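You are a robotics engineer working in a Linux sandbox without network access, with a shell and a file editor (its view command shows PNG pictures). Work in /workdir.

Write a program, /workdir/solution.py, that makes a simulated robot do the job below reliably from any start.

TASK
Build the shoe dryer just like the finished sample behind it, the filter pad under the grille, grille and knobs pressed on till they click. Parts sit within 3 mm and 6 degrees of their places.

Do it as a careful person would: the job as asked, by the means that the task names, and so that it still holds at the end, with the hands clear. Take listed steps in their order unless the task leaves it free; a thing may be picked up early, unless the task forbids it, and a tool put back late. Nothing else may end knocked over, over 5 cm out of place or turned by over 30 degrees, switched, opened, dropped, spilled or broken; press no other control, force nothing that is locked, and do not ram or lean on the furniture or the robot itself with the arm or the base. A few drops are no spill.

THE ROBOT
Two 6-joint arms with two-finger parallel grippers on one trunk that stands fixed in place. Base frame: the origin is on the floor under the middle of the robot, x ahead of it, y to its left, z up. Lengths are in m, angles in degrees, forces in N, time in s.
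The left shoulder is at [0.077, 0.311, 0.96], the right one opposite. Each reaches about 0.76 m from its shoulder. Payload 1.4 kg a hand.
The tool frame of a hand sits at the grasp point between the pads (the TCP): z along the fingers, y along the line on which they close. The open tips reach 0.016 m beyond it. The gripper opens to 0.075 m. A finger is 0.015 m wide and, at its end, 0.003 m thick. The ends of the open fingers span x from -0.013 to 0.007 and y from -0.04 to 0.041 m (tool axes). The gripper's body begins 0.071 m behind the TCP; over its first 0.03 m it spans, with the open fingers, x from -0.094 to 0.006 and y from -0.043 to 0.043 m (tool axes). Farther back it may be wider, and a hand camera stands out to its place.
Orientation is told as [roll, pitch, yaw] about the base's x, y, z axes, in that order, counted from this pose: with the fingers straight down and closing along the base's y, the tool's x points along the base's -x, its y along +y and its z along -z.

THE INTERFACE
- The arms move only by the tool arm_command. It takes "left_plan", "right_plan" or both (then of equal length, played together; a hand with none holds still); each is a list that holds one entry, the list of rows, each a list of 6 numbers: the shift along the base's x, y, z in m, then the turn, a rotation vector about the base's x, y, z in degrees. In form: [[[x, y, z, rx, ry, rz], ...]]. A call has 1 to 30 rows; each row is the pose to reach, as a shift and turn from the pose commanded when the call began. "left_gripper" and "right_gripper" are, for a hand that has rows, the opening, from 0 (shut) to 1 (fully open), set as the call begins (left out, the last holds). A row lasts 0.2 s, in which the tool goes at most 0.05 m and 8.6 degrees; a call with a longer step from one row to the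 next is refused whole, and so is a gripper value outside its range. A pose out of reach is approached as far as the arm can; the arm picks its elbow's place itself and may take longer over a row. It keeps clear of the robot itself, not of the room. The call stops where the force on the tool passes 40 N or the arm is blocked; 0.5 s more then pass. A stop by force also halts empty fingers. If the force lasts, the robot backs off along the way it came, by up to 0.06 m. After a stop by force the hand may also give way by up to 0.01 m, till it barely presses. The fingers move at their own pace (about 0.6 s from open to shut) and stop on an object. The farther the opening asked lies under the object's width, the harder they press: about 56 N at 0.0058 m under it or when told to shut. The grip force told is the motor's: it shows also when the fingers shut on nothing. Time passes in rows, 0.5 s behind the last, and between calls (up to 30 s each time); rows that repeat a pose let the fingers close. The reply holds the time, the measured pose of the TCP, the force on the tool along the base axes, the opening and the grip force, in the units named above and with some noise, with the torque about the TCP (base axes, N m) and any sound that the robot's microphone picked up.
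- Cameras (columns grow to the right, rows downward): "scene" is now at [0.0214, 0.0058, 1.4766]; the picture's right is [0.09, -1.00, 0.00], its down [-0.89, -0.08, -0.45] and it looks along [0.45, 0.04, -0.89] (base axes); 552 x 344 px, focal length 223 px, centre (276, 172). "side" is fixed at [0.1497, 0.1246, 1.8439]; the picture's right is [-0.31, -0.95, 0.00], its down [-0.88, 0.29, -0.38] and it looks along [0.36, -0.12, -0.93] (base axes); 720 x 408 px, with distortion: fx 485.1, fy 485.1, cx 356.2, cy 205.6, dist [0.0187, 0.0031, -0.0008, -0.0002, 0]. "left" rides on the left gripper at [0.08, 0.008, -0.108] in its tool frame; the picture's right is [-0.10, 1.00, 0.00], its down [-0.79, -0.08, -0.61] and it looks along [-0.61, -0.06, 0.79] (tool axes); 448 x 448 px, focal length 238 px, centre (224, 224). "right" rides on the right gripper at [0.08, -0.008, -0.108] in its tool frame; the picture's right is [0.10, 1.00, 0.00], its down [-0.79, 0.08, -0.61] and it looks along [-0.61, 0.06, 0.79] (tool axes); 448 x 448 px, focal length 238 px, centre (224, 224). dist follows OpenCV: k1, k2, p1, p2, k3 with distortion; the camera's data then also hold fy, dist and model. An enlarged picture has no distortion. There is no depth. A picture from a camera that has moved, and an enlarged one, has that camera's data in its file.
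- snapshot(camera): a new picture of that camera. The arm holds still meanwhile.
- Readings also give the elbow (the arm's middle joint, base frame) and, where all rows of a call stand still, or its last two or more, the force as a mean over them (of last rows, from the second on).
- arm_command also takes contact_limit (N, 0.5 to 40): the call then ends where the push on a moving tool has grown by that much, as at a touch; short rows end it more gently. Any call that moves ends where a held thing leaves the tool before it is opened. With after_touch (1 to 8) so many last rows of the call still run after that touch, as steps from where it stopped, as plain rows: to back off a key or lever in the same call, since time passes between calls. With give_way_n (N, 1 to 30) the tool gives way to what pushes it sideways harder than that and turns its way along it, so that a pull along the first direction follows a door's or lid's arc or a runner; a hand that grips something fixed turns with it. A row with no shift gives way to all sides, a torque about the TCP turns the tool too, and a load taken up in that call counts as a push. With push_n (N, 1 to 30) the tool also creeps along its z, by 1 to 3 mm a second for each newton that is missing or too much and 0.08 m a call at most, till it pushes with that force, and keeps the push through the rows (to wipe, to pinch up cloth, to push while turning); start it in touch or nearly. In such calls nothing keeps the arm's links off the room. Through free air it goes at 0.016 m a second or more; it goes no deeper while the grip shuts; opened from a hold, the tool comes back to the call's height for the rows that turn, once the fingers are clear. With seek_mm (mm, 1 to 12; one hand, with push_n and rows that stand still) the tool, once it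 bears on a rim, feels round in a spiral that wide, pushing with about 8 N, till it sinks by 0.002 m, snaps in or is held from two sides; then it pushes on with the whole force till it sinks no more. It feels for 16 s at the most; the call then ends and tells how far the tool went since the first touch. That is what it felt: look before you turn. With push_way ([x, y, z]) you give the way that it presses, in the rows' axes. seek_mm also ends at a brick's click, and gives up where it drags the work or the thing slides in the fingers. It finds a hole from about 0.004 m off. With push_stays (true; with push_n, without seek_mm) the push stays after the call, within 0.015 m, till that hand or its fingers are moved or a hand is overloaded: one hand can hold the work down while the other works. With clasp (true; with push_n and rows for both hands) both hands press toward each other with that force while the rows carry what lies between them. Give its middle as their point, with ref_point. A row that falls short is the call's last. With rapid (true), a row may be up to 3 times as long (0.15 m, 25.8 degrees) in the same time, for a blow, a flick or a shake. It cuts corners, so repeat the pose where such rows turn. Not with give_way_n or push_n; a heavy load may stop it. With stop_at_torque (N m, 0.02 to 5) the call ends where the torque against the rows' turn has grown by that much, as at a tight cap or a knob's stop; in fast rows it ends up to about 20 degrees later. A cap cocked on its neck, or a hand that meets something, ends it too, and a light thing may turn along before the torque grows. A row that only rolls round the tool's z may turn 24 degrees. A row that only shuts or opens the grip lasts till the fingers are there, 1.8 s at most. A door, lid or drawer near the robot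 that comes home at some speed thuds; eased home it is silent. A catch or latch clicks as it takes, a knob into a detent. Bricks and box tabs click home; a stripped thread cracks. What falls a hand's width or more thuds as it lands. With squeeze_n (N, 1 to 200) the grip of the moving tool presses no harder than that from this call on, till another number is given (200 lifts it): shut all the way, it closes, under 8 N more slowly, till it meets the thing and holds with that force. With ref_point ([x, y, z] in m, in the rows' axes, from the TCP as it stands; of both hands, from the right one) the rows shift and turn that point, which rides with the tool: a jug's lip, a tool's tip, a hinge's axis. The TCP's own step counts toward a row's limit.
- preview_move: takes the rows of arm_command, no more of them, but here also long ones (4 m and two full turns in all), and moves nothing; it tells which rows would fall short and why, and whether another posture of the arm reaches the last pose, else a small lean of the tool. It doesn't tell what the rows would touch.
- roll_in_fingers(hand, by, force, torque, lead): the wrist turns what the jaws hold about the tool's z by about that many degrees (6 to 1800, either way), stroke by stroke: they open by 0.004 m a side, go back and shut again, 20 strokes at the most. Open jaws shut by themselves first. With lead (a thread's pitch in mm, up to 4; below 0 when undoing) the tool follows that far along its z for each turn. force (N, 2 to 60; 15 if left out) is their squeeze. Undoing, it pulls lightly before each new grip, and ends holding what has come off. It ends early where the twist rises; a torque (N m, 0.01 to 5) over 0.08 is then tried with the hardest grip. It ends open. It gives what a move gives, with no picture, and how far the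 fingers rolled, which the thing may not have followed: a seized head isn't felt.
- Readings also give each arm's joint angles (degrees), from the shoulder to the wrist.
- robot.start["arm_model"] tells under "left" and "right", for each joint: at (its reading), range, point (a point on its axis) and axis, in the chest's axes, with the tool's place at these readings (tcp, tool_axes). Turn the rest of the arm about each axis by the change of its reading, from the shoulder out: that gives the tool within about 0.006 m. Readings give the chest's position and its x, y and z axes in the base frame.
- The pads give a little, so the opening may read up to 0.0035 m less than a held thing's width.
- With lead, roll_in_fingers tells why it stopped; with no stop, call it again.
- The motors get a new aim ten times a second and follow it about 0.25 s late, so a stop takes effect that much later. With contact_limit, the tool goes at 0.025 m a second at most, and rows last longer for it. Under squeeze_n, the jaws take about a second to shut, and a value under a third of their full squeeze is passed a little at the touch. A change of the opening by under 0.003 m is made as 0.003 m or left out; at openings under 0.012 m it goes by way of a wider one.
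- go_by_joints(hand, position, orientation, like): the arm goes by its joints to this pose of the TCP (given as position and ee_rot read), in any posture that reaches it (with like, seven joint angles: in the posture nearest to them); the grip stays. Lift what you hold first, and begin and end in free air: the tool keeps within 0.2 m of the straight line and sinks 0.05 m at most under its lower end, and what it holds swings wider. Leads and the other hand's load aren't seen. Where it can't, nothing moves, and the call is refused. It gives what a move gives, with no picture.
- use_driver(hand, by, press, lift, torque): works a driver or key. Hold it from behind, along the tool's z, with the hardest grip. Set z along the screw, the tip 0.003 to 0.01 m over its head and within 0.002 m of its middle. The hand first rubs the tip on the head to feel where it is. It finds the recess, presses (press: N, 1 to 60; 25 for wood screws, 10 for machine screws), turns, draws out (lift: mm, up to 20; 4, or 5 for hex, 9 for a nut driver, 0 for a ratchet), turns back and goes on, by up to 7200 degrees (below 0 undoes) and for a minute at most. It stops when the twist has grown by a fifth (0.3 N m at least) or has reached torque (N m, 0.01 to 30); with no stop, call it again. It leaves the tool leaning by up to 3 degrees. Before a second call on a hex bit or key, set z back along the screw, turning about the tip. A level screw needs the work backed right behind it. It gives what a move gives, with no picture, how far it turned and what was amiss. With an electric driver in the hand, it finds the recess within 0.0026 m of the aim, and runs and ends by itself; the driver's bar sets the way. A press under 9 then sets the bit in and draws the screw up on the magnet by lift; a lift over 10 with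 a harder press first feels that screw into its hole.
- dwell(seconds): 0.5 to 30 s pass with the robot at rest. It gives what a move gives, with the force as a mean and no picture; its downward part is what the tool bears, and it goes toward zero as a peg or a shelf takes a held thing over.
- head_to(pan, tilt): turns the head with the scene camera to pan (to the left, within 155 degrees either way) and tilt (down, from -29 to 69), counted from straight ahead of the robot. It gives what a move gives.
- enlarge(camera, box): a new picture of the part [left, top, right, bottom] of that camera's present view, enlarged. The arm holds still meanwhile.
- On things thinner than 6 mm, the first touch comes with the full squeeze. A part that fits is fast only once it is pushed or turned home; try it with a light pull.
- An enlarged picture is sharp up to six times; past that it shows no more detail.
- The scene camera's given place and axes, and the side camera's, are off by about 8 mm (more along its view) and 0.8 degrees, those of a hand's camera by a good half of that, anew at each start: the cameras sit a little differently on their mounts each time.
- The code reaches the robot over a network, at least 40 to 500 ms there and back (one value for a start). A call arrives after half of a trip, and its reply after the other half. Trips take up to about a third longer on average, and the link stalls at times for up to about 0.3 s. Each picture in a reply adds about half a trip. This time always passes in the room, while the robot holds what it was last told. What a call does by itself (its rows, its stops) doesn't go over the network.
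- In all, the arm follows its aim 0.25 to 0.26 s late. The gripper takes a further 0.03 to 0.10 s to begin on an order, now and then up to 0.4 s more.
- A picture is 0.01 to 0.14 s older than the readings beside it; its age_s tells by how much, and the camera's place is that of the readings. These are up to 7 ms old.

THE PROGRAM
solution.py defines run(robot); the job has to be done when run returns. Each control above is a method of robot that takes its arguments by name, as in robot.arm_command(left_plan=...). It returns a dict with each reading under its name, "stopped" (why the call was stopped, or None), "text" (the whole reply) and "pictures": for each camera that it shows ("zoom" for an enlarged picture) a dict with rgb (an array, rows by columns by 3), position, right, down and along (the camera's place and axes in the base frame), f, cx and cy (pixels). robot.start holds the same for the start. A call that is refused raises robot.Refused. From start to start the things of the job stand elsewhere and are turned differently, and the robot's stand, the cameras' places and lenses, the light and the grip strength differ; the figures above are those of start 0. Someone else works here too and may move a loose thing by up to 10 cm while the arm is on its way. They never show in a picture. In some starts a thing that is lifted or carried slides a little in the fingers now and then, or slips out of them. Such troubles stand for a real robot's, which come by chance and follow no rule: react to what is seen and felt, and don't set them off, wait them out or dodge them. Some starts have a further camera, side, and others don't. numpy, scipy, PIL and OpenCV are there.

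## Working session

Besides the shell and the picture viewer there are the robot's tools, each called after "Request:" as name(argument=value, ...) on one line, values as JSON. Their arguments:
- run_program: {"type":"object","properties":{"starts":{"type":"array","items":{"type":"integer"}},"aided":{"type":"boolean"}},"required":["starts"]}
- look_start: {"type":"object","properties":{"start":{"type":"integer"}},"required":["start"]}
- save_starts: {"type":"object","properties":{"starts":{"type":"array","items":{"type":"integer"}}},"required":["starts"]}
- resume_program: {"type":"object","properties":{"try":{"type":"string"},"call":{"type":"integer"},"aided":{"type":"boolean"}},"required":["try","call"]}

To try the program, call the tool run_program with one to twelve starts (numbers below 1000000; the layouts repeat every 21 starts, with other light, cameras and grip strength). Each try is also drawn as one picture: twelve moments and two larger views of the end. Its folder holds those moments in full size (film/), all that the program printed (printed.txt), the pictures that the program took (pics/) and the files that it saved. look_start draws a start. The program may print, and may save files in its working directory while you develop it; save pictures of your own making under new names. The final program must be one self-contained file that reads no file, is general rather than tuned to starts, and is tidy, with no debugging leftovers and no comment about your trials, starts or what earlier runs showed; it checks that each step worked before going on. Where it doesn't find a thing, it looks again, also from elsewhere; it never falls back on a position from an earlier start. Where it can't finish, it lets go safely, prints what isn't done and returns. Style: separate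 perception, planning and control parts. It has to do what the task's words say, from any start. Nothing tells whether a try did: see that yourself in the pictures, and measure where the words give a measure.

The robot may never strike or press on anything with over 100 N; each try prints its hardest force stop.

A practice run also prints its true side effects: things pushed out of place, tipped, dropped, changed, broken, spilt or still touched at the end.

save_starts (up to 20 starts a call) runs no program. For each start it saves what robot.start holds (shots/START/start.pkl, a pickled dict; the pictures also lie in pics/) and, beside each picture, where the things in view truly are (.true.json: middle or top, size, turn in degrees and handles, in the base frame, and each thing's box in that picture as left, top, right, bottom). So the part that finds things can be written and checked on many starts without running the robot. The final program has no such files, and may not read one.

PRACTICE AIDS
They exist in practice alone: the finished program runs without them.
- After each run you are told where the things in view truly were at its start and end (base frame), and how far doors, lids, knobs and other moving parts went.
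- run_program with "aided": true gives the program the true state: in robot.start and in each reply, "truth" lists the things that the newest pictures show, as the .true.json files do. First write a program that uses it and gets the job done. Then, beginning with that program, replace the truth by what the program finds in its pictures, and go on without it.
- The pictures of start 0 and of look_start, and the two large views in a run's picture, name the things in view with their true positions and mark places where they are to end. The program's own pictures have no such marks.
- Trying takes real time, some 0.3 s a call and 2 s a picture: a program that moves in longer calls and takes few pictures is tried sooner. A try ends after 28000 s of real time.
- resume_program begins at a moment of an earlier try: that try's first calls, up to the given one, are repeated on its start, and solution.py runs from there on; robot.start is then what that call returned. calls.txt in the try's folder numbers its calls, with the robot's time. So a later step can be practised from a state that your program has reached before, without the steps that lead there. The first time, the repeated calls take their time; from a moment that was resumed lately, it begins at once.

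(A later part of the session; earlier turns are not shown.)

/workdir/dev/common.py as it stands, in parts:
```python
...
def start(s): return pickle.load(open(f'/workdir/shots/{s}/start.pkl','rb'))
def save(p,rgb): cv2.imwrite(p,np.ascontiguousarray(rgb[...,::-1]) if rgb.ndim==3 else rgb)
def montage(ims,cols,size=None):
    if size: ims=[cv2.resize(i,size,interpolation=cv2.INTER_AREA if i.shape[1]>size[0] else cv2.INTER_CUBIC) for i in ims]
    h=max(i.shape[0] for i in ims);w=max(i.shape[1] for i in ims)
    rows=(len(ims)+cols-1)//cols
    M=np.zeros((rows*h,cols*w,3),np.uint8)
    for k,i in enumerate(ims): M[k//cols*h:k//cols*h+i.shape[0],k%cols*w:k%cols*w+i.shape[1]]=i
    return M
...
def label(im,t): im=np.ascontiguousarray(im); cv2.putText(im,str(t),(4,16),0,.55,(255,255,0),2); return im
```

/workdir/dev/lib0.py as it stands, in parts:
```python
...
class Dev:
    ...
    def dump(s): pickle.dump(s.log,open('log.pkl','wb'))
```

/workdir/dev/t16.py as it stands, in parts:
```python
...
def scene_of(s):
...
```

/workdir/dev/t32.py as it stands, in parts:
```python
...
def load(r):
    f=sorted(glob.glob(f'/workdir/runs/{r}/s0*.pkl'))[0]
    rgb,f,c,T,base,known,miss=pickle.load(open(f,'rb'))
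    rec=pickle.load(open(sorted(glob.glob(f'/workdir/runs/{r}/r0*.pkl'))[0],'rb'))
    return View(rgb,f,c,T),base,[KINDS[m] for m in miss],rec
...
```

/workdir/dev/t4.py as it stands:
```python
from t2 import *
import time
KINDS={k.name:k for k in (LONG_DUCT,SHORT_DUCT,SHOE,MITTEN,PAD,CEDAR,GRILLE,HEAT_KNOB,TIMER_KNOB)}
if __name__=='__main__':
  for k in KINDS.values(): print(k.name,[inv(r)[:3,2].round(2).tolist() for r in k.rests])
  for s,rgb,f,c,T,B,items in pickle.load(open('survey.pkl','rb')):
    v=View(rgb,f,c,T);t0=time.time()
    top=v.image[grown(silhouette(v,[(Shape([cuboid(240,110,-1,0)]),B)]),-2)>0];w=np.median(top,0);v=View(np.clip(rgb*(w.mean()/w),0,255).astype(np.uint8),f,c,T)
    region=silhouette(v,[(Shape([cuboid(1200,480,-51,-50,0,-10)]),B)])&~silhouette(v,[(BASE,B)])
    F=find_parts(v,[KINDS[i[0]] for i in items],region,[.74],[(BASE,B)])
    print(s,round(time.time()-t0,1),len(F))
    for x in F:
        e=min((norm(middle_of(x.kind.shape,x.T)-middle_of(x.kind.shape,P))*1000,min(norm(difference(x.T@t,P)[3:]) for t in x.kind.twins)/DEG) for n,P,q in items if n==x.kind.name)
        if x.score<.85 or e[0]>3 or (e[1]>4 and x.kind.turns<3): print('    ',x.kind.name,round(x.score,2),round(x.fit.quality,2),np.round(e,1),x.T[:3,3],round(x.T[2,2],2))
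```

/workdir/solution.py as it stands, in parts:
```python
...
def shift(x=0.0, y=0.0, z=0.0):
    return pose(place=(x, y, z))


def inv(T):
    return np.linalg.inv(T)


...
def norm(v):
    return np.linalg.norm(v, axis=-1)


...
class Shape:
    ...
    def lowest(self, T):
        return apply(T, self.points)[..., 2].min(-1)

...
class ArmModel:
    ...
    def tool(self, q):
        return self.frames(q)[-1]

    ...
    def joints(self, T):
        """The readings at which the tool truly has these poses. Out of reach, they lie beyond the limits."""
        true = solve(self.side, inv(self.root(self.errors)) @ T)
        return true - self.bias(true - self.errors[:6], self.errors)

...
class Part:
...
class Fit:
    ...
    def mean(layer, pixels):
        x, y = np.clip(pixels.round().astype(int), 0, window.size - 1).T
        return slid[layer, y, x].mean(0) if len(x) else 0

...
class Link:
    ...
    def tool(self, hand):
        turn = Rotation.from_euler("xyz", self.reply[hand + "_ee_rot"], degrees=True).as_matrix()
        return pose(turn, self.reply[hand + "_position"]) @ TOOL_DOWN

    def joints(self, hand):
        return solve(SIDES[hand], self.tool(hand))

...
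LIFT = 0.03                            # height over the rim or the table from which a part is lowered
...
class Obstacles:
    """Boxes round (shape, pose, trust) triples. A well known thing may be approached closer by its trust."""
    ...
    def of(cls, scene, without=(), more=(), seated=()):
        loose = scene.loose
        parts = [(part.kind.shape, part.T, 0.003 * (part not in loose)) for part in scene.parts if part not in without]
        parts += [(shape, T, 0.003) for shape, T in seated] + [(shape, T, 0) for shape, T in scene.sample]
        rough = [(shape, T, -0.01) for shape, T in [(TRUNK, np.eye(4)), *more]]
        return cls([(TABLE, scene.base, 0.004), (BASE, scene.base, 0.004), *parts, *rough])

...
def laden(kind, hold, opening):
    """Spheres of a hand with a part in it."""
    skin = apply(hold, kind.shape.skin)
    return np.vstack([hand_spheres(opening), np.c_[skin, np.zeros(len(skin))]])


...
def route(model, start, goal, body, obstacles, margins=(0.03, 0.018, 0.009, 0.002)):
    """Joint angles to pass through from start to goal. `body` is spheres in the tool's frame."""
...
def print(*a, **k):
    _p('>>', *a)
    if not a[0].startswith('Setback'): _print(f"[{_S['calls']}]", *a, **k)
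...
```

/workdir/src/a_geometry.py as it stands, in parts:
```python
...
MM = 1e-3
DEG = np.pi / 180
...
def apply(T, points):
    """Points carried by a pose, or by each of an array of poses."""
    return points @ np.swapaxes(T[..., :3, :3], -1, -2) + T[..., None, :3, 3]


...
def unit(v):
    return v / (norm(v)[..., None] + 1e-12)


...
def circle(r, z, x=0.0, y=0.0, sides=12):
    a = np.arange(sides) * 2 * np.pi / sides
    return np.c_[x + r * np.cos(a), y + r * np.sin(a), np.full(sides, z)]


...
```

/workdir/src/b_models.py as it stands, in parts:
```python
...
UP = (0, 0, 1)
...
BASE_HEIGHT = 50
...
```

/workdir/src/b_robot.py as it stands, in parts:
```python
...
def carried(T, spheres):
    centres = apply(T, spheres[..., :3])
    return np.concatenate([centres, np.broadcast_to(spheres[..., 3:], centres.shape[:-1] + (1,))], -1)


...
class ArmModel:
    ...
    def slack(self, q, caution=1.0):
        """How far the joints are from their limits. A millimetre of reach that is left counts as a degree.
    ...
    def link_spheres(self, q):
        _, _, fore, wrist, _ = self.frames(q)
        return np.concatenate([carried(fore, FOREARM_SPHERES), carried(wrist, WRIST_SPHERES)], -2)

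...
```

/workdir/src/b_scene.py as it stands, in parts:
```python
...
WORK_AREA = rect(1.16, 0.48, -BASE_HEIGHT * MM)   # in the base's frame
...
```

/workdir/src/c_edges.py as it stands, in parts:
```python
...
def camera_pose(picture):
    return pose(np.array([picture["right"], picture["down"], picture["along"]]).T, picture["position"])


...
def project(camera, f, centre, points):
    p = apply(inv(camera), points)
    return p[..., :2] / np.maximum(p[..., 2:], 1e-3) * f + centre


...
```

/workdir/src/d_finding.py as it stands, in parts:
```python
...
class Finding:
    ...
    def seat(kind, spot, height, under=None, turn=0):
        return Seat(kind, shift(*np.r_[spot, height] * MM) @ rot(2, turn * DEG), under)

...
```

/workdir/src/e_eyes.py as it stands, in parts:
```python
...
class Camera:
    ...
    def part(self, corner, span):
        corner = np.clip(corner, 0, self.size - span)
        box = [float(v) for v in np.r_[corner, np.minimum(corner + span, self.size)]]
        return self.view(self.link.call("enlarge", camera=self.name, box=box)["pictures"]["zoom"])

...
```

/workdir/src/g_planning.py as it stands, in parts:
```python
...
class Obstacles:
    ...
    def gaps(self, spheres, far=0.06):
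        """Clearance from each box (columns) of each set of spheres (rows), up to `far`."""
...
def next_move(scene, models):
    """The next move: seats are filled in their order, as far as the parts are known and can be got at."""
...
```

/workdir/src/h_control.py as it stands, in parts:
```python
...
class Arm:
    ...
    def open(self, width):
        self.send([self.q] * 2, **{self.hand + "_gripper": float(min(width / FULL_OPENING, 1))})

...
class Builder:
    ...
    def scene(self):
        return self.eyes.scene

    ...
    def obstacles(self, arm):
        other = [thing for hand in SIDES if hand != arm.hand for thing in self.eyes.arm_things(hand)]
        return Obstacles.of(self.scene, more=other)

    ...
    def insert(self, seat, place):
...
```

```bash
cd /workdir && cat src/b_robot.py; cat dev/t74.py
```

```text
SIDES = {"left": 1, "right": -1}
UPPER_ARM, FOREARM, WRIST, HAND = 0.264, (0.245, 0, 0.06), 0.074, (0.044, 0, 0.1663)
TOOL_DOWN = rot(1, np.pi)
STIFFNESS = np.array([75, 75, 75, 14, 10, 10])   # of the joints, in N m per radian
COMMAND_LIMITS = np.array([[-147, -87, -70, -88, -88, -118], [147, 117, 84, 88, 88, 118]]) * DEG
STRAIGHT = -np.arctan2(FOREARM[0], FOREARM[2])   # the elbow's angle in a stretched arm
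STRETCHED = UPPER_ARM + norm(np.array(FOREARM))  # its length from shoulder to wrist


def shoulder_of(side):
    return shift(0.06, 0.3 * side, 0.96)


def chain(side, q):
    """Frames of the shoulder, upper arm, forearm, wrist and tool for joint angles along q's last axis."""
    q = np.moveaxis(q, -1, 0)
    shoulder = shoulder_of(side) @ rot(2, q[0]) @ shift(x=0.02)
    upper = shoulder @ rot(1, q[1])
    fore = upper @ shift(z=UPPER_ARM) @ rot(1, q[2])
    wrist = fore @ shift(*FOREARM) @ rot(1, q[3])
    tool = wrist @ shift(x=WRIST) @ rot(2, q[4]) @ rot(0, q[5]) @ rot(1, np.pi / 2) @ shift(*HAND)
    return shoulder, upper, fore, wrist, tool


def solve(side, T):
    """Joint angles for tool poses. Out of reach, the arm points toward them, nearly stretched."""
    flange = inv(shoulder_of(side)) @ T @ inv(shift(*HAND)) @ rot(1, -np.pi / 2)
    x, y, z = np.moveaxis(flange[..., :3, 3], -1, 0)
    swing = np.arctan2(y, x)
    M = rot(2, -swing) @ flange
    pitch = (np.arctan2(-M[..., 2, 0], M[..., 0, 0]) + np.pi / 2) % (2 * np.pi) - np.pi / 2
    out, up = np.hypot(x, y) - 0.02 - WRIST * np.cos(pitch), z + WRIST * np.sin(pitch)
    fore = norm(np.array(FOREARM))
    stretch = (out ** 2 + up ** 2 - UPPER_ARM ** 2 - fore ** 2) / (2 * UPPER_ARM * fore)
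    bend = np.arccos(np.clip(stretch, -1, np.cos(5 * DEG)))
    lean = np.arctan2(out, up) - np.arctan2(fore * np.sin(bend), UPPER_ARM + fore * np.cos(bend))
    elbow = bend + STRAIGHT
    yaw, roll = np.arcsin(np.clip(M[..., 1, 0], -1, 1)), np.arctan2(-M[..., 1, 2], M[..., 1, 1])
    return np.stack([swing, lean, elbow, pitch - lean - elbow, yaw, roll], -1)


def pressing(side, q, sideways):
    """By how much to command the joints beyond q for each newton with which the fingers are to press downward.

    A command that goes straight down also pushes along a slanting hand, which may slide the work over the table.
    That share of the push is held to `sideways`.
    """
    pinches = (chain(side, q + 1e-5 * np.eye(7, 6))[-1] @ shift(z=PINCH))[:, :3, 3]
    J = (pinches[:6] - pinches[6]).T / 1e-5
    force = np.linalg.solve(J / STIFFNESS @ J.T, UP)
    force /= -force[2]
    force[:2] /= max(norm(force[:2]) / sideways, 1)
    return force @ J / STIFFNESS


def finger_shape(side):
    """A finger in the tool's frame, with its inner face at y = 0."""
    tip, kink, root, foot = (rect(6 - back, thick, z, (6 + back) / 2, side * thick / 2)
                             for back, thick, z in ((-6, 3, 14), (-26, 8.5, -12), (-47, 18, -40), (-94, 28, -62)))
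    return Shape(sharp=[np.vstack([tip, kink]), np.vstack([kink, root]), np.vstack([root, foot])])


FINGERS = {side: finger_shape(side) for side in (-1, 1)}
PALM = Shape(sharp=[cuboid(100, 90, -104, -62, -44), cylinder(33, -200, -104, -44, sides=12)])
CAMERA_ARM = Shape(sharp=[cuboid(90, 20, -132, -114, 35), cuboid(30, 44, -136, -110, 92)])
LINKS = [Shape(sharp=[cuboid(110, 110, -75, 40, -10)]),
         Shape(sharp=[cuboid(70, 84, -30, 290)]),
         Shape(sharp=[cuboid(130, 100, -40, 95, 25), cuboid(200, 70, 25, 95, 180)]),
         Shape(sharp=[cuboid(140, 70, -35, 95, 38)])]
TRUNK = Shape(sharp=[cuboid(270, 880, 840, 895, 25), cuboid(90, 90, 895, 1400, -20)])

# For collision checks, the hand as spheres (x, y, z, radius). A finger's y counts from its inner face.
FINGER_SPHERES = MM * np.array([(x, r, z, r) for z, r, xs in (
    (13.5, 1.5, (-5, 5)), (5, 2.5, (-10, 3.5)), (-3, 3.5, (-17, -7, 2)), (-13, 4.5, (-24, -12, 1)),
    (-25, 6.5, (-30, -16, -2)), (-39, 9, (-40, -22, -4)), (-57, 13, (-84, -58, -32, -8))) for x in xs])
HAND_SPHERES = MM * np.array([(x, y, -84, 24) for x in (-72, -44, -16) for y in (-22, 22)]
                             + [(-44, 0, z, 36) for z in (-120, -150, -180)]
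                             + [(x, 0, -122, 15) for x in (10, 35, 60)] + [(89, y, -116, 21) for y in (-8, 8)])
LENS = MM * np.array([80, 0, -108])
FOREARM_SPHERES = MM * np.array([(x, 0, 60, 42) for x in (85, 125, 165, 205, 245)])
WRIST_SPHERES = MM * np.array([(37, 0, 0, 40), (74, 0, 55, 45)])


def hand_spheres(opening):
    """The hand's spheres in the tool's frame, for an opening or an array of them."""
    finger = FINGER_SPHERES + np.multiply.outer(opening, [0, 0.5, 0, 0])[..., None, :]
    body = np.broadcast_to(HAND_SPHERES, finger.shape[:-2] + HAND_SPHERES.shape)
    return np.concatenate([finger, finger * [1, -1, 1, 1], body], -2)


def carried(T, spheres):
    centres = apply(T, spheres[..., :3])
    return np.concatenate([centres, np.broadcast_to(spheres[..., 3:], centres.shape[:-1] + (1,))], -1)


def hand_things(tool, opening):
    return [(FINGERS[side], tool @ shift(y=side * opening / 2)) for side in FINGERS] + [(PALM, tool)]


def fingertips(opening):
    tips = [solid + [0, side * opening / 2, 0] for side in FINGERS for solid in FINGERS[side].solids[:2]]
    return Shape(smooth=np.array(tips) / MM)


class ArmModel:
    """Where an arm truly is for given readings. Its errors are learnt from its camera's views."""

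    # Errors: the six joints' zeros, the sag of three joints per metre of lever, the arm's root, the camera's mount.
    PRIOR = np.r_[np.array([1.5, 2, 2, 3, 3, 3, 1.5, 1.5, 1.5]) * DEG,
                  spread(15, [0.3, 0.3, 1]), spread([4, 4, 7], 0.5)]
    UNEXPLAINED = spread(0.7, 0.2)
    TCP_DOUBT = np.array([0.3, 0.5, 1.5]) * MM

    def __init__(self, side, lens, ahead):
        self.side, self.lens = side, lens
        self.errors, self.covariance = np.zeros(len(self.PRIOR)), np.diag(self.PRIOR ** 2)
        self.sightings, self.tcps = [], []
        self.outset = np.zeros(2)   # by how much the true wrist lies farther out than the joints' errors explain
        self.face(ahead)

    def face(self, ahead):
        """Keeps the arm on the side of the work, since the room behind the robot is unknown."""
        self.ahead = ahead
        self.low = np.array([max(ahead / DEG - 105, -145), -45, -69, -88, -88, -118]) * DEG
        self.high = np.array([min(ahead / DEG + 105, 145), 116, 80, 88, 88, 118]) * DEG

    @property
    def drift(self):
        """How far a hand that hangs straight ahead is off its reading. Mostly, that is the error of the world frame."""
        q = np.array([0, 30, -10, 70, 0, 0]) * DEG
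        return (self.tool(q) - chain(self.side, q)[-1])[:2, 3]

    def outset_at(self, q):
        return np.cos(q[..., 0]) * self.outset[0] + np.sin(q[..., 0]) * self.outset[1]

    def slack(self, q, caution=1.0):
        """How far the joints are from their limits. A millimetre of reach that is left counts as a degree.

        An outset, either way, costs that much reach: beyond it the true arm no longer follows the readings.
        With less caution, the hand may fall short by the rest.
        """
        spare = STRETCHED * (1 - np.cos((q[..., 2] + self.errors[2] - STRAIGHT) / 2))
        spare = spare - np.maximum(caution * abs(self.outset_at(q)), 0.5 * MM)
        return np.minimum(np.minimum(q - self.low, self.high - q).min(-1), spare / MM * DEG)

    def within_reach(self, q):
        """Joint angles that the arm can be sent to. An elbow that is too straight is bent without turning the hand."""
        outset = self.outset_at(q)
        least_bend = 2 * np.arccos(1 - np.maximum(outset - 3 * MM, abs(outset) / 2) / STRETCHED)
        least = np.maximum(STRAIGHT + least_bend - self.errors[2], COMMAND_LIMITS[0, 2])
        excess = np.maximum(least - q[..., 2], 0)
        return np.clip(q + excess[..., None] * [0, -0.49, 1, -0.51, 0, 0], *COMMAND_LIMITS)

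    def bias(self, q, errors):
        _, upper, fore, wrist, tool = chain(self.side, q)
        hand = (tool @ shift(-0.044, 0, -0.1))[..., :2, 3]
        outward = np.stack([np.cos(q[..., 0]), np.sin(q[..., 0])], -1)
        levers = np.stack([((hand - joint[..., :2, 3]) * outward).sum(-1) for joint in (upper, fore, wrist)], -1)
        return errors[:6] + (levers * errors[6:9]) @ np.eye(6)[1:4]

    def root(self, errors):
        return shoulder_of(self.side) @ twist(errors[9:15]) @ inv(shoulder_of(self.side))

    def frames(self, q, errors=None):
        errors = self.errors if errors is None else errors
        return [self.root(errors) @ frame for frame in chain(self.side, q + self.bias(q, errors))]

    def tool(self, q):
        return self.frames(q)[-1]

    def camera(self, q, errors=None):
        errors = self.errors if errors is None else errors
        return self.frames(q, errors)[-1] @ self.lens @ twist(errors[15:])

    @property
    def mount(self):
        """The camera's pose in the tool's frame."""
        return self.lens @ twist(self.errors[15:])

    def joints_at(self, camera):
        return self.joints(camera @ inv(self.mount))

    def joints(self, T):
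        """The readings at which the tool truly has these poses. Out of reach, they lie beyond the limits."""
        true = solve(self.side, inv(self.root(self.errors)) @ T)
        return true - self.bias(true - self.errors[:6], self.errors)

    def things(self, q, opening):
        frames = self.frames(q)
        return hand_things(frames[-1], opening) + list(zip(LINKS, frames))

    def link_spheres(self, q):
        _, _, fore, wrist, _ = self.frames(q)
        return np.concatenate([carried(fore, FOREARM_SPHERES), carried(wrist, WRIST_SPHERES)], -2)

    def doubt(self, q, T):
        """Covariance, in its own frame, of where a thing at T will appear to the camera."""
        seen = inv(self.camera(q)) @ T
        steps = np.eye(len(self.errors)) * 1e-5
        J = np.array([untwist(inv(T) @ self.camera(q, self.errors + step) @ seen) for step in steps]).T / 1e-5
        return J @ self.covariance @ J.T + np.diag(self.UNEXPLAINED ** 2)

    def learn(self, q, base, seen, information):
        """Takes in that the base, standing at `base`, had the pose `seen` in the camera's frame."""
        covariance = inv(information + np.eye(6)) + np.diag(self.UNEXPLAINED ** 2)
        self.sightings.append((q, inv(base), seen, np.linalg.cholesky(inv(covariance)).T))
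        self.refit()

    def learn_tcp(self, seen):
        """Takes in where the TCP lies in the camera's frame."""
        self.tcps.append(seen)
        self.refit()

    def refit(self):
        qs, into_base, seens, weights = map(np.array, zip(*self.sightings))

        def misfit(scaled):
            errors = scaled * self.PRIOR
            off = into_base @ self.camera(qs, errors) @ seens
            off = np.c_[off[:, :3, 3], Rotation.from_matrix(off[:, :3, :3]).as_rotvec()]
            tcp = np.reshape(self.tcps, (-1, 3)) - inv(self.lens @ twist(errors[15:]))[:3, 3]
            return np.r_[np.einsum("nij,nj->ni", weights, off).ravel(), (tcp / self.TCP_DOUBT).ravel(), scaled]

        result = least_squares(misfit, self.errors / self.PRIOR, loss="soft_l1", f_scale=2.5)
        self.errors = result.x * self.PRIOR
        self.covariance = inv(result.jac.T @ result.jac) * np.outer(self.PRIOR, self.PRIOR)


from t16 import *
np.set_printoptions(precision=2,suppress=True,linewidth=200)
def ang(T): return round(np.degrees(np.arccos(T[2,2].clip(-1,1))))
rng=np.random.default_rng(int(sys.argv[1]))
for K in [dict(s=SHOE,m=MITTEN,l=LONG_DUCT,d=SHORT_DUCT,p=PAD,c=CEDAR,g=GRILLE,k=HEAT_KNOB)[c] for c in sys.argv[2]]:
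  for rest in K.rests[1:]:
    for n in range(int(sys.argv[3])):
        s=int(rng.choice([0,1,2,4,5,7,8,9,10,11,14]));sc,M=scene_of(s)
        for seat in sc.seats:
            if seat.kind is K: break
            p=[p for p in sc.loose if p.kind is seat.kind][0]; p.T=sc.base@seat.place; seat.part=p
        p=[p for p in sc.loose if p.kind is K][0]
        spots=stages(sc,p,[rest],None,16,np.array([rng.uniform(0,360)]));p.T=spots[rng.integers(len(spots))]
        out=[];t=time.time();p0=p.T[:2,3]
        for _ in range(7):
            m=first_move(sc,M,p,seat)
            if not m.part: m=clearing_move(sc,M,p,seat)
            if not m.part and is_remote(sc,M,p): m=first_move(sc,M,p,None,skewed=True)
            if not m.part: out.append('NONE');break
            out.append(f"{'' if m.part is p else m.part.kind.name}{'LR'[m.arm]}{m.cost:.1f}:{tl(m.part.T@m.grasp)}>{tl(m.place@m.grasp)}={'seat' if m.seat else ang(m.place)}")
            if m.seat: break
            m.part.T=levelled(m.part.kind,m.place,sc.level)
        print(K.name,ang(rest),rest[2,:2].round(1),'L',s,p0,' '.join(out),'%.0fs'%(time.time()-t),flush=True)
```

```bash
cd /workdir/dev && cat t7.py | head -30; cat common.py | head -60; ls ../shots | tr '\n' ' '; ls ../shots/0 ../shots/0/pics
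```

```text
from t4 import *
import sys
def std_seats():
    S=lambda k,p,z,u=None:Seat(k,shift(p[0]*MM,p[1]*MM,z*MM),u)
    pad=S(PAD,WELL,-20);d=[S(k,p,-20) for k,p in zip((LONG_DUCT,LONG_DUCT,SHORT_DUCT,SHORT_DUCT),DUCT_SOCKETS)]
    n=[S(k,p,z,u) for k,p,z,u in zip((SHOE,SHOE,MITTEN,MITTEN),DUCT_SOCKETS,(100,100,60,60),d)]
    return [pad,S(GRILLE,WELL,0,pad),S(HEAT_KNOB,PINS[0],1),S(TIMER_KNOB,PINS[1],1),S(CEDAR,SLOT,-20),d[2],d[3],n[2],n[3],d[0],d[1],n[0],n[1]]
import json,glob,pickle,numpy as np,cv2
def truth(s):
    seen={}
    for f in glob.glob(f'/workdir/shots/{s}/pics/*.true.json'):
        for t in json.load(open(f))['things']:
            seen[(t['name'],tuple(t.get('centre',t.get('top',[]))))]=t
    return list(seen.values())
def start(s): return pickle.load(open(f'/workdir/shots/{s}/start.pkl','rb'))
def save(p,rgb): cv2.imwrite(p,np.ascontiguousarray(rgb[...,::-1]) if rgb.ndim==3 else rgb)
def montage(ims,cols,size=None):
    if size: ims=[cv2.resize(i,size,interpolation=cv2.INTER_AREA if i.shape[1]>size[0] else cv2.INTER_CUBIC) for i in ims]
    h=max(i.shape[0] for i in ims);w=max(i.shape[1] for i in ims)
    rows=(len(ims)+cols-1)//cols
    M=np.zeros((rows*h,cols*w,3),np.uint8)
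    for k,i in enumerate(ims): M[k//cols*h:k//cols*h+i.shape[0],k%cols*w:k%cols*w+i.shape[1]]=i
    return M
def runlog(n):
    d=glob.glob(f'/workdir/runs/{n:03d}_*')[0]
    return pickle.load(open(glob.glob(d+'/**/log.pkl',recursive=True)[0],'rb'))
def rlog(n,s): return pickle.load(open(f'/workdir/runs/{n:03d}_start{s}/log.pkl','rb'))
def pics(run):
    "call number -> picture path"
    d=glob.glob(f'/workdir/runs/{run}*')[0]
    calls=[int(l.split()[0]) for l in open(d+'/calls.txt') if l.split()[-1] in('snapshot','enlarge')]
    fs=sorted((f for f in glob.glob(d+'/pics/*.png') if not f.split('/')[-1].startswith('000_')),key=lambda f:int(f.split('/')[-1].split('_')[0]))
    return dict(zip(calls,fs))
def load(f): return cv2.imread(f)[...,::-1].copy()
def label(im,t): im=np.ascontiguousarray(im); cv2.putText(im,str(t),(4,16),0,.55,(255,255,0),2); return im
0 1 10 11 12 13 14 15 16 17 18 19 2 3 4 5 6 7 8 9 ../shots/0:
pics
start.pkl

../shots/0/pics:
000_left.json
000_left.png
000_left.true.json
000_right.json
000_right.png
000_right.true.json
000_scene.json
000_scene.png
000_scene.true.json
000_side.json
000_side.png
000_side.true.json
```

```bash
cd /workdir/dev && cat > t75.py <<'E'
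from t16 import *
ims=[]
for s in range(20):
    p=start(s)['pictures']['scene']; B=pickle.load(open('bases.pkl','rb'))[s]
    T=camera_pose(p); im=cv2.resize(p['rgb'],None,fx=1,fy=1).copy()
    for y,c in ((-.2,(0,255,0)),(-.25,(255,255,0)),(-.3,(255,0,0))):
        for x in project(T,p['f'],np.array([p['cx'],p['cy']]),apply(B,np.array([[x,y,-.05] for x in np.arange(-.6,.61,.1)]))): cv2.circle(im,tuple(x.astype(int)),1,c,-1)
    ims.append(label(im[:260],s))
save('../v/a.png',montage(ims,4))
E
python3 t75.py
```

```text
(no output)
```

View /workdir/v/a.png

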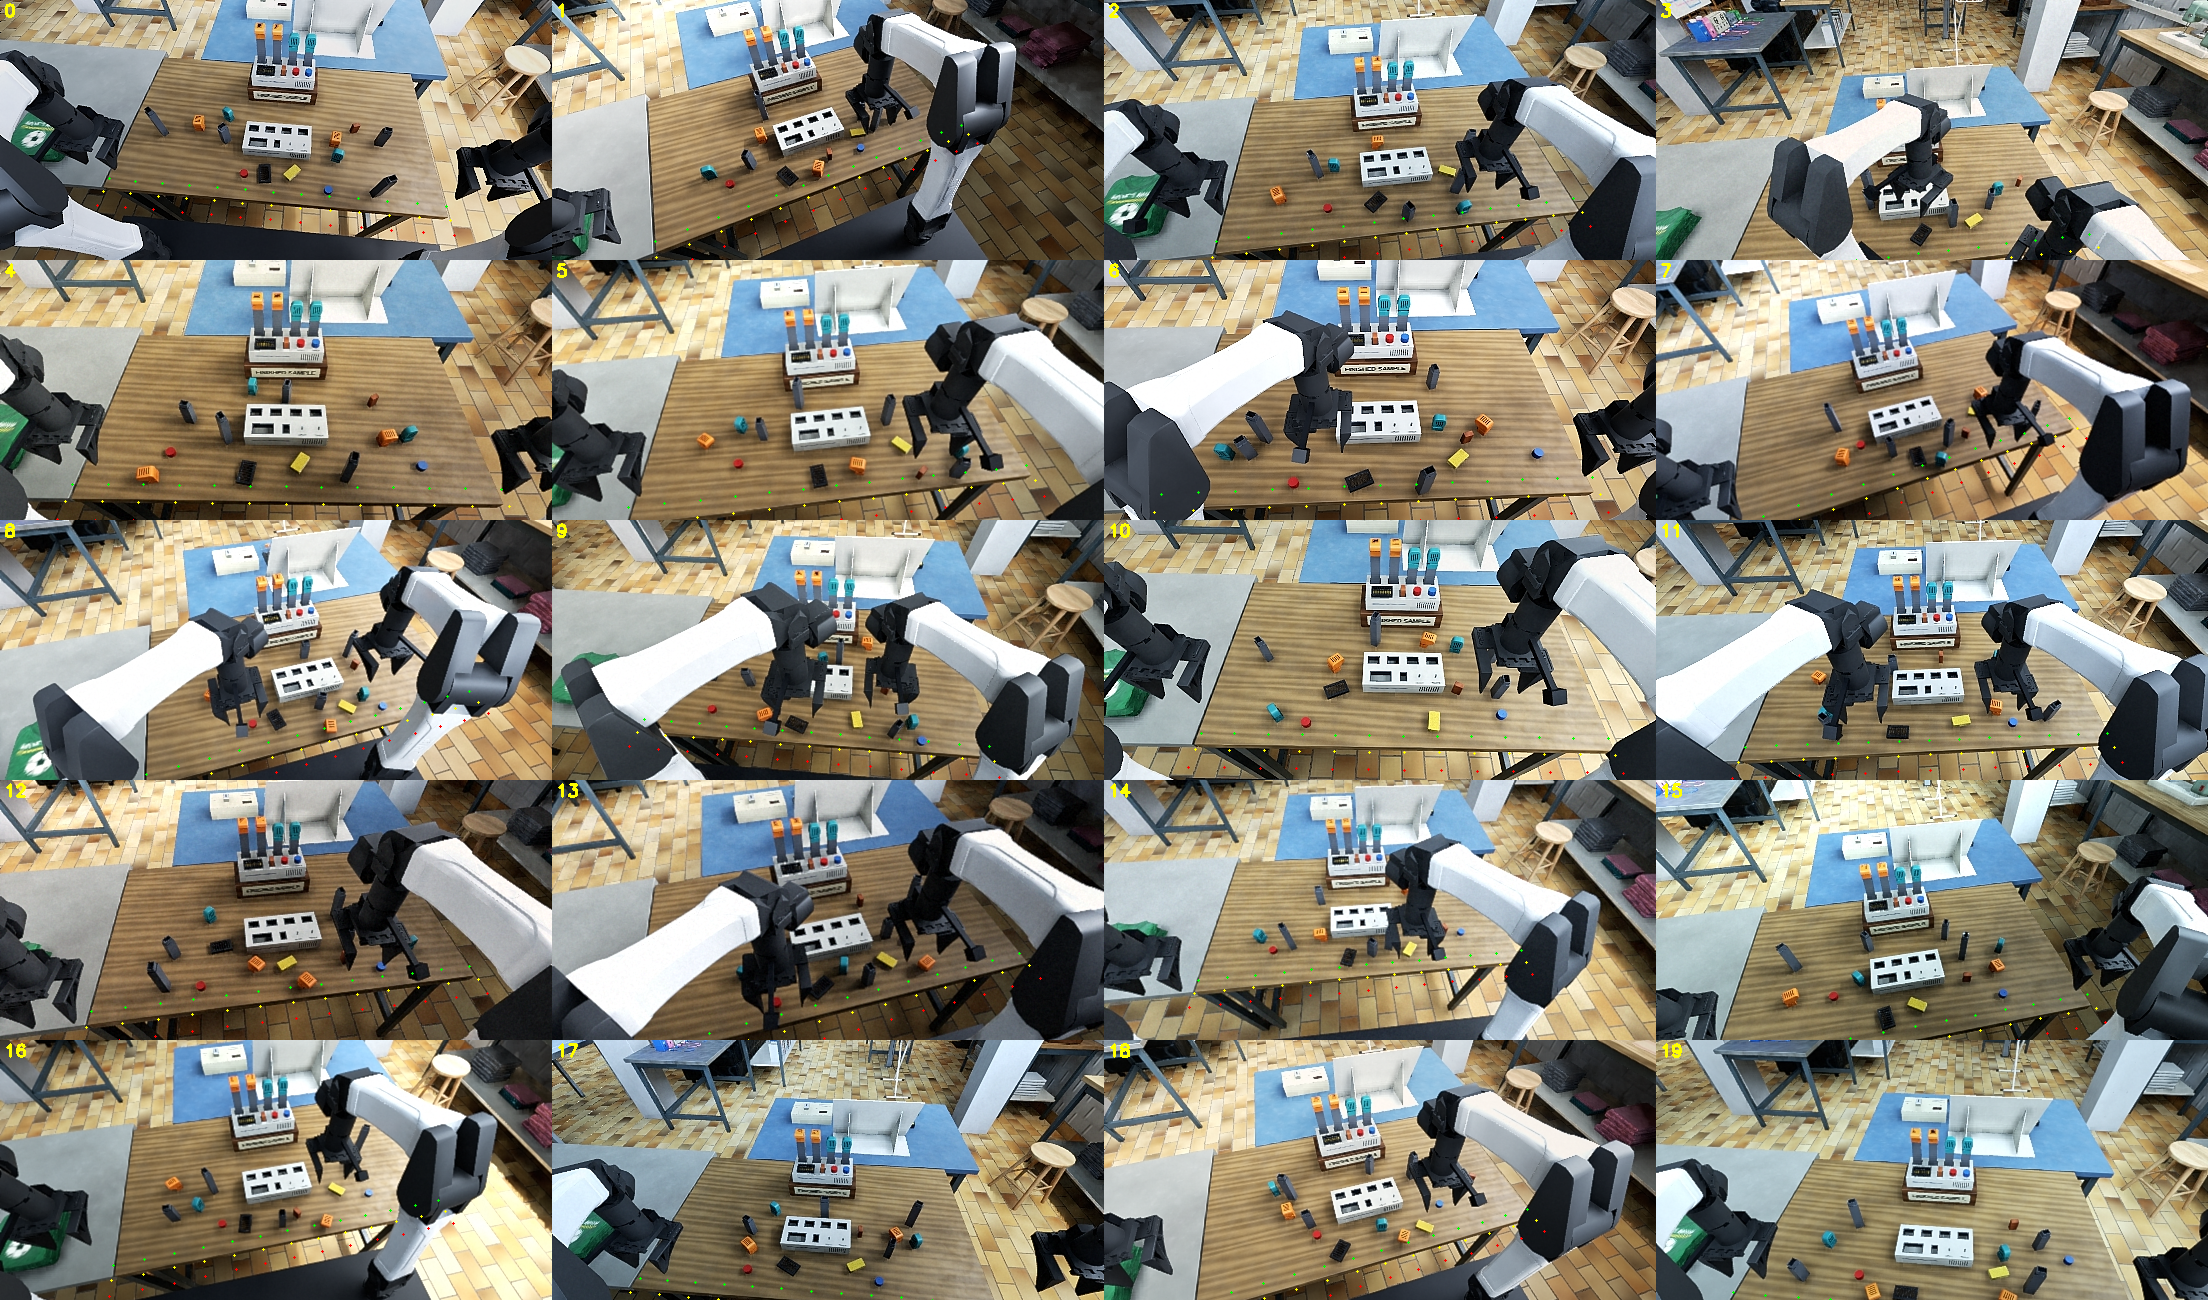

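```bash
cd /workdir/dev && cat > t76.py <<'E'
from t16 import *
out=[]
for s in map(int,sys.argv[2:]):
    sc,M=scene_of(s)
    for n in range(30):
        if not sc.open_seats: break
        m=next_move(sc,M)
        if m is None: break
        k=m.part.kind
        out.append((s,[(p.kind.name,p.T.copy(),p not in sc.loose) for p in sc.parts if p is not m.part],k.name,m.arm,m.part.T.copy(),m.grasp,m.width,m.place,bool(m.seat)))
        m.part.T=m.place
        if m.seat: m.seat.part=m.part
pickle.dump(out,open(f'moves{sys.argv[1]}.pkl','wb'))
E
(C=3 OMP_NUM_THREADS=1 python3 t76.py a 0 1 2 3 4 5 6 7 8 9 & C=3 OMP_NUM_THREADS=1 python3 t76.py b 10 11 12 13 14 15 16 17 18 19; wait); ls -la moves*
```

```text
-rw-r--r-- 1 agent agent 404436 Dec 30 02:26 movesa.pkl
-rw-r--r-- 1 agent agent 399416 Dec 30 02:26 movesb.pkl
```

```bash
cd /workdir/dev && cat > t77.py <<'E'
from t16 import *
import solution
moves=pickle.load(open('movesa.pkl','rb'))+pickle.load(open('movesb.pkl','rb'))
cache={}
def setup(mv):
    s,parts,k,arm,T,g,w,place,seat=mv
    if s not in cache: cache[s]=scene_of(s)
    sc,M=cache[s]; sc.parts=[Part(KINDS[n],X) for n,X,_ in parts]
    for x in sc.seats: x.part=None
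    free=list(sc.seats)
    for p,(_,_,sd) in zip(sc.parts,parts):
        if sd: free.pop().part=p
    k=KINDS[k];mod=M[arm]
    q0,q1=mod.joints(shift(z=LIFT)@T@g),mod.joints(shift(z=LIFT+(k.entry-k.drop)*seat)@place@g)
    return sc,mod,k,q0,q1,inv(g),w
def stats(sc,mod,k,path,hold):
    q=np.vstack([np.linspace(a,b,30) for a,b in zip(path,path[1:])]);X=mod.tool(q)@hold
    p=apply(inv(sc.base),X[:,:3,3]);h=k.shape.lowest(X)-sc.level;dl=np.r_[0,norm(np.diff(p,axis=0))]
    edge=np.minimum(p[:,1]+.23,.56-p[:,0]);risk=np.minimum(.5*np.exp(-edge/(.02+.5*h)),1)
    return dl.sum(),(dl*h).sum(),(dl*risk).sum(),h.max(),edge.min()
if __name__=='__main__':
    R={};t=time.time();worst=[]
    for mv in moves:
        sc,mod,k,q0,q1,hold,w=setup(mv)
        path=carry(sc,mod,k,q0,q1,hold,w) if 'carry' in globals() else route(mod,q0,q1,laden(k,hold,w),Obstacles.of(sc))
        st=stats(sc,mod,k,path,hold);R.setdefault(k.name,[]).append(st);worst.append((st[2],mv[0],k.name,mv[-1],np.round(st,2),len(path)))
    for k,v in list(R.items())+[('all',sum(R.values(),[]))]:
        v=np.array(v);print(f'{k:14s} n {len(v)} len {v[:,0].mean():.2f} h {v[:,1].sum()/v[:,0].sum():.3f} risk/len {v[:,2].sum()/v[:,0].sum():.3f} risk/run {v[:,2].sum()/20:.3f} hmax {v[:,3].mean():.3f} off-table {np.mean(v[:,4]<0):.2f}')
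    print(time.time()-t)
    for w in sorted(worst,key=lambda w:-w[0])[:15]: print(w[1:])
E
C=3 python3 t77.py
```

```text
filter pad     n 21 len 0.36 h 0.103 risk/len 0.070 risk/run 0.026 hmax 0.130 off-table 0.00
filter grille  n 21 len 0.24 h 0.103 risk/len 0.100 risk/run 0.025 hmax 0.110 off-table 0.00
heat knob      n 20 len 0.43 h 0.107 risk/len 0.069 risk/run 0.029 hmax 0.133 off-table 0.00
timer knob     n 20 len 0.32 h 0.091 risk/len 0.071 risk/run 0.023 hmax 0.108 off-table 0.00
cedar block    n 21 len 0.37 h 0.099 risk/len 0.042 risk/run 0.016 hmax 0.131 off-table 0.00
short duct     n 48 len 0.38 h 0.095 risk/len 0.039 risk/run 0.035 hmax 0.129 off-table 0.00
mitten nozzle  n 54 len 0.42 h 0.139 risk/len 0.070 risk/run 0.080 hmax 0.188 off-table 0.00
long duct      n 54 len 0.41 h 0.110 risk/len 0.042 risk/run 0.047 hmax 0.141 off-table 0.00
shoe nozzle    n 61 len 0.42 h 0.154 risk/len 0.081 risk/run 0.105 hmax 0.195 off-table 0.00
all            n 320 len 0.39 h 0.120 risk/len 0.062 risk/run 0.387 hmax 0.152 off-table 0.00
127.31717324256897
(3, 'shoe nozzle', False, array([1.3, 0.3, 0.1, 0.3, 0. ]), 4)
(7, 'filter grille', False, array([0.6, 0.1, 0.1, 0.2, 0.1]), 4)
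(7, 'filter grille', True, array([0.7, 0.1, 0.1, 0.3, 0.1]), 3)
(9, 'shoe nozzle', False, array([1.1, 0.2, 0.1, 0.3, 0.1]), 4)
(14, 'shoe nozzle', False, array([1. , 0.2, 0.1, 0.2, 0.1]), 4)
(14, 'mitten nozzle', False, array([0.7, 0.1, 0.1, 0.3, 0.1]), 3)
(3, 'filter pad', True, array([0.7, 0.1, 0.1, 0.3, 0.1]), 3)
(8, 'shoe nozzle', False, array([0.6, 0.1, 0.1, 0.2, 0. ]), 4)
(3, 'timer knob', True, array([0.5, 0.1, 0.1, 0.2, 0. ]), 3)
(2, 'mitten nozzle', True, array([0.6, 0.1, 0.1, 0.3, 0. ]), 4)
(13, 'shoe nozzle', True, array([0.6, 0.1, 0.1, 0.2, 0.1]), 3)
(14, 'shoe nozzle', True, array([0.6, 0.1, 0.1, 0.3, 0.1]), 3)
(6, 'mitten nozzle', False, array([0.5, 0.1, 0.1, 0.1, 0.1]), 4)
(6, 'shoe nozzle', False, array([0.8, 0.1, 0.1, 0.3, 0.1]), 3)
(11, 'mitten nozzle', False, array([0.5, 0.1, 0.1, 0.2, 0.1]), 4)
```

```bash
cd /workdir/dev && cat > t78.py <<'E'
from t77 import *
import t77
P=[float(x) for x in sys.argv[1].split(',')]
def peril(scene, T):
    x, y, z = np.moveaxis((inv(scene.base) @ T)[..., :3, 3], -1, 0)
    height, inside = np.maximum(z + BASE_HEIGHT * MM, 0), np.minimum(WORK_AREA[:, 0].max() - abs(x), y - WORK_AREA[:, 1].min())
    return P[0] * height + P[1] * np.exp(-inside.clip(0) / (0.02 + 0.7 * height))

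def byways(model, start, goal):
    tools = model.tool(np.linspace(start, goal, int(P[2])))
    tools[:, 2, 3] = tools[[0, -1], 2, 3].min()
    aside = unit(np.cross(UP, tools[-1, :3, 3] - tools[0, :3, 3]) + 1e-9)
    steps = itertools.product(np.arange(-P[3], P[3]+.01, P[4]), (0.004, 0.03, 0.06, 0.09, 0.13, 0.17, .21))
    return np.concatenate([shift(*(across * aside + up * np.array(UP))) @ tools for across, up in steps])

def route(model, start, goal, body, obstacles, peril=None, margins=(0.03, 0.018, 0.009, 0.002)):
    ends = np.array([start, goal])
    raised = [shift(z=up) @ model.tool(ends) @ shift(z=-back)
              for up in (0, 0.04, 0.09, 0.16) for back in (0, 0.05, 0.11)]
    folded = [[q[0], lean * DEG, elbow * DEG, 50 * DEG, q[4] * keep, q[5] * keep]
              for q in ends for lean, elbow in ((0, 0), (25, -35)) for keep in (0, 1)]
    vias = np.vstack([model.joints(np.concatenate(raised[1:])), folded])
    nodes = np.vstack([ends, vias[model.slack(vias) > 0]])

    def clearance(q):
        spheres = np.concatenate([carried(model.tool(q), body), model.link_spheres(q)], -2)
        return obstacles.gaps(spheres).min(1)

    at_ends, tips = clearance(ends), model.tool(ends)[:, :3, 3]
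    if at_ends[1] < -0.002:
        return None
    def is_clear(q, margin):
        away = norm(model.tool(q)[:, None, :3, 3] - tips)
        return clearance(q) >= np.minimum(margin, (at_ends - 0.001 + 8 * margin * away).min(1))
    main = len(nodes)
    low = model.joints(byways(model, start, goal))
    low = low[model.slack(low) > 3 * DEG]
    nodes = np.vstack([nodes, low[is_clear(low, margins[0])] if len(low) else low])
    places = model.tool(nodes)[:, :3, 3]
    linked = (norm(places[:, None] - places) < P[5]) & (abs(nodes[:, None] - nodes).max(-1) < 70 * DEG)
    linked[:main, :main] = True
    a, b = np.nonzero(np.triu(linked, 1))
    tools = model.tool(np.linspace(nodes[a], nodes[b], 5))
    steps = norm(np.diff(tools[..., :3, 3], axis=0)) + 0.025 * abs(nodes[a] - nodes[b]).max(-1)
    lengths, costs = np.full((2, len(nodes), len(nodes)), np.inf)
    risk = 1 + peril(tools)
    lengths[a, b] = lengths[b, a] = steps.sum(0)
    costs[a, b] = costs[b, a] = (steps * (risk[1:] + risk[:-1]) / 2).sum(0) + P[6]
    global NN, NC
    NN.append(len(nodes))
    for margin in margins:
        weights, checked = costs.copy(), set()
        while True:
            _, before = dijkstra(weights, indices=0, return_predecessors=True)
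            if before[1] < 0:
                break
            path = [1]
            while path[0] != 0:
                path.insert(0, before[path[0]])
            for a, b in set(zip(path, path[1:])) - checked:
                NC += 1
                if not is_clear(np.linspace(nodes[a], nodes[b], int(lengths[a, b] / 0.008) + 2), margin).all():
                    weights[a, b] = np.inf
                    break
                checked.add((a, b))
            else:
                MG.append(margin)
                return nodes[path]
    return None
NN=[];NC=0;MG=[];TT=[]
R={};worst=[]
sel=[m for m in moves if 'nozzle' in m[2]][::int(sys.argv[2])] if sys.argv[2]!='all' else moves
for mv in sel:
    sc,mod,k,q0,q1,hold,w=setup(mv);t=time.time()
    path=route(mod,q0,q1,laden(k,hold,w),Obstacles.of(sc),lambda T:peril(sc,T@hold)) if P[0]>=0 else solution.route(mod,q0,q1,laden(k,hold,w),Obstacles.of(sc))
    TT.append(time.time()-t)
    st=stats(sc,mod,k,path,hold)+(len(path),);R.setdefault(k.name,[]).append(st);worst.append((st[2],mv[0],k.name,mv[-1],np.round(st,2).tolist()))
for k,v in list(R.items())+[('all',sum(R.values(),[]))]:
    v=np.array(v);print(f'{k:14s} n {len(v)} len {v[:,0].mean():.2f} h {v[:,1].sum()/v[:,0].sum():.3f} risk/len {v[:,2].sum()/v[:,0].sum():.3f} risk/move {v[:,2].mean():.4f} hmax {v[:,3].mean():.3f} nodes {v[:,5].mean():.1f}')
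print(P,'time',np.mean(TT),max(TT),'nodes',np.mean(NN or 0),'checks',NC/len(sel),Counter(MG))
for w in sorted(worst,key=lambda w:-w[0])[:4]: print(w[1:])
E
export OMP_NUM_THREADS=1 C=3; python3 t78.py -1 2 > /tmp/a.txt & python3 t78.py 8,20,7,.12,.04,.13,.05 2; wait; cat /tmp/a.txt
```

```text
mitten nozzle  n 27 len 0.41 h 0.097 risk/len 0.034 risk/move 0.0138 hmax 0.153 nodes 5.6
shoe nozzle    n 31 len 0.38 h 0.112 risk/len 0.040 risk/move 0.0150 hmax 0.164 nodes 5.3
all            n 58 len 0.39 h 0.105 risk/len 0.037 risk/move 0.0144 hmax 0.159 nodes 5.4
[8.0, 20.0, 7.0, 0.12, 0.04, 0.13, 0.05] time 0.6037847173625025 3.4206154346466064 nodes 180.18965517241378 checks 37.60344827586207 Counter({0.03: 57, 0.018: 1})
(3, 'shoe nozzle', False, [1.39, 0.25, 0.05, 0.33, 0.04, 3.0])
(1, 'mitten nozzle', True, [0.49, 0.07, 0.03, 0.2, 0.13, 6.0])
(2, 'mitten nozzle', True, [0.53, 0.04, 0.03, 0.16, 0.04, 7.0])
(12, 'mitten nozzle', True, [0.46, 0.05, 0.03, 0.16, 0.05, 7.0])
mitten nozzle  n 27 len 0.46 h 0.149 risk/len 0.069 risk/move 0.0317 hmax 0.207 nodes 3.4
shoe nozzle    n 31 len 0.41 h 0.160 risk/len 0.086 risk/move 0.0347 hmax 0.197 nodes 3.2
all            n 58 len 0.43 h 0.155 risk/len 0.077 risk/move 0.0333 hmax 0.202 nodes 3.3
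[-1.0] time 0.4462477133191865 4.878890514373779 nodes 0.0 checks 0.0 Counter()
(3, 'shoe nozzle', False, [1.3, 0.26, 0.14, 0.31, 0.02, 4.0])
(2, 'mitten nozzle', True, [0.6, 0.11, 0.09, 0.3, 0.04, 4.0])
(13, 'shoe nozzle', True, [0.55, 0.09, 0.08, 0.2, 0.05, 3.0])
(6, 'mitten nozzle', False, [0.49, 0.05, 0.07, 0.14, 0.05, 4.0])
```

```bash
cd /workdir/dev && cat ed.py && cat ../src/a_geometry.py | sed -n 1,144p
```

```text
def sub(f,a,b,n=1):
    f='/workdir/'+f; s=open(f).read(); assert s.count(a)>=1,(f,a); open(f,'w').write(s.replace(a,b) if n==0 else s.replace(a,b,n))
def between(f,a,b,new):
    f='/workdir/'+f; s=open(f).read(); i=s.index(a); j=s.index(b,i) if b else len(s); open(f,'w').write(s[:i]+new+s[j:])
G,M,R,S,C,D,E,P,H=('src/'+n+'.py' for n in 'a_geometry b_models b_robot b_scene c_edges d_finding e_eyes g_planning h_control'.split())
DBG='dev/debug.py'
"""Builds the shoe dryer like the finished sample that stands behind it.

The file has five parts: geometry, models, perception, planning and control.
Poses are 4x4 matrices and lengths are in metres, except for the shape tables, which are in millimetres.
"""
import itertools
import re
from collections import Counter
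from dataclasses import dataclass, field
from functools import cached_property

import cv2
import numpy as np
from scipy.optimize import least_squares, linear_sum_assignment
from scipy.sparse.csgraph import dijkstra
from scipy.spatial import ConvexHull
from scipy.spatial.transform import Rotation

# ======================================================================================================
# Geometry
# ======================================================================================================

MM = 1e-3
DEG = np.pi / 180


def rot(axis, angle):
    """Pose that turns about axis 0, 1 or 2. An array of angles gives an array of poses."""
    angle = np.asarray(angle, float)
    out = np.zeros(angle.shape + (4, 4))
    i, j = (axis + 1) % 3, (axis + 2) % 3
    out[..., axis, axis] = out[..., 3, 3] = 1
    out[..., i, i] = out[..., j, j] = np.cos(angle)
    out[..., j, i] = np.sin(angle)
    out[..., i, j] = -out[..., j, i]
    return out


def pose(turn=np.eye(3), place=(0, 0, 0)):
    out = np.eye(4)
    out[:3, :3], out[:3, 3] = turn, place
    return out


def shift(x=0.0, y=0.0, z=0.0):
    return pose(place=(x, y, z))


def inv(T):
    return np.linalg.inv(T)


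def apply(T, points):
    """Points carried by a pose, or by each of an array of poses."""
    return points @ np.swapaxes(T[..., :3, :3], -1, -2) + T[..., None, :3, 3]


def twist(x):
    """Pose from a shift and a rotation vector."""
    return pose(Rotation.from_rotvec(x[3:]).as_matrix(), x[:3])


def untwist(T):
    return np.r_[T[:3, 3], Rotation.from_matrix(T[:3, :3]).as_rotvec()]


def adjoint(T):
    """Matrix that carries a small twist from the frame T to the outer frame."""
    turn = T[:3, :3]
    return np.block([[turn, np.cross(T[:3, 3], turn.T).T], [np.zeros((3, 3)), turn]])


def difference(A, B):
    """Shift and rotation vector, along the outer frame's axes, that lead from pose A to pose B."""
    return np.r_[B[:3, 3] - A[:3, 3], Rotation.from_matrix(B[:3, :3] @ A[:3, :3].T).as_rotvec()]


def moved(T, step):
    """The inverse of difference: T shifted and turned about its own origin, along the outer frame's axes."""
    return pose(Rotation.from_rotvec(step[3:]).as_matrix() @ T[:3, :3], T[:3, 3] + step[:3])


def norm(v):
    return np.linalg.norm(v, axis=-1)


def unit(v):
    return v / (norm(v)[..., None] + 1e-12)


def turn_between(a, b):
    """Rotation vector of the shortest turn that takes direction a to direction b."""
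    axis = np.cross(a, b) + [1e-12, 0, 0]
    return unit(axis / norm(axis)) * np.arctan2(norm(axis), np.dot(a, b))


def is_near(T, goal, length, degrees, round_part=False):
    step = difference(T, goal)
    return norm(step[:3]) < length and norm(step[3:6 - round_part]) < degrees * DEG


def most_like(T, poses):
    return max(poses, key=lambda other: np.trace(other[:3, :3].T @ T[:3, :3]))


def spread(mm, degrees):
    """Six standard deviations of a pose, from one or three values each for the shift and the turn."""
    return np.r_[np.broadcast_to(mm, 3) * MM, np.broadcast_to(degrees, 3) * DEG]


def directions(count):
    """Unit vectors that are spread evenly over the sphere."""
    z, around = np.linspace(1, -1, count), np.arange(count) * np.pi * (3 - np.sqrt(5))
    return np.c_[np.sqrt(1 - z ** 2) * np.cos(around), np.sqrt(1 - z ** 2) * np.sin(around), z]


def rect(w, d, z, x=0.0, y=0.0):
    return np.array([[x + i * w / 2, y + j * d / 2, z] for i, j in ((-1, -1), (1, -1), (1, 1), (-1, 1))])


def cuboid(w, d, z0, z1, x=0.0, y=0.0):
    return np.vstack([rect(w, d, z0, x, y), rect(w, d, z1, x, y)])


def circle(r, z, x=0.0, y=0.0, sides=12):
    a = np.arange(sides) * 2 * np.pi / sides
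    return np.c_[x + r * np.cos(a), y + r * np.sin(a), np.full(sides, z)]


def cylinder(r, z0, z1, x=0.0, y=0.0, sides=32):
    return np.vstack([circle(r, z, x, y, sides) for z in (z0, z1)])


def prism(profile, width, axis):
    """A plane profile drawn out to both sides along axis 0 or 1."""
    return np.vstack([np.insert(np.array(profile, float), axis, side * width / 2, axis=1) for side in (-1, 1)])


def rounded(corners, radius):
    """Points whose hull is that of the corners, grown by the radius."""
    ball = [v for v in itertools.product((-1, -0.45, 0, 0.45, 1), repeat=3) if max(map(abs, v)) == 1]
    return (corners[:, None] + radius * unit(np.array(ball, float))).reshape(-1, 3)
```

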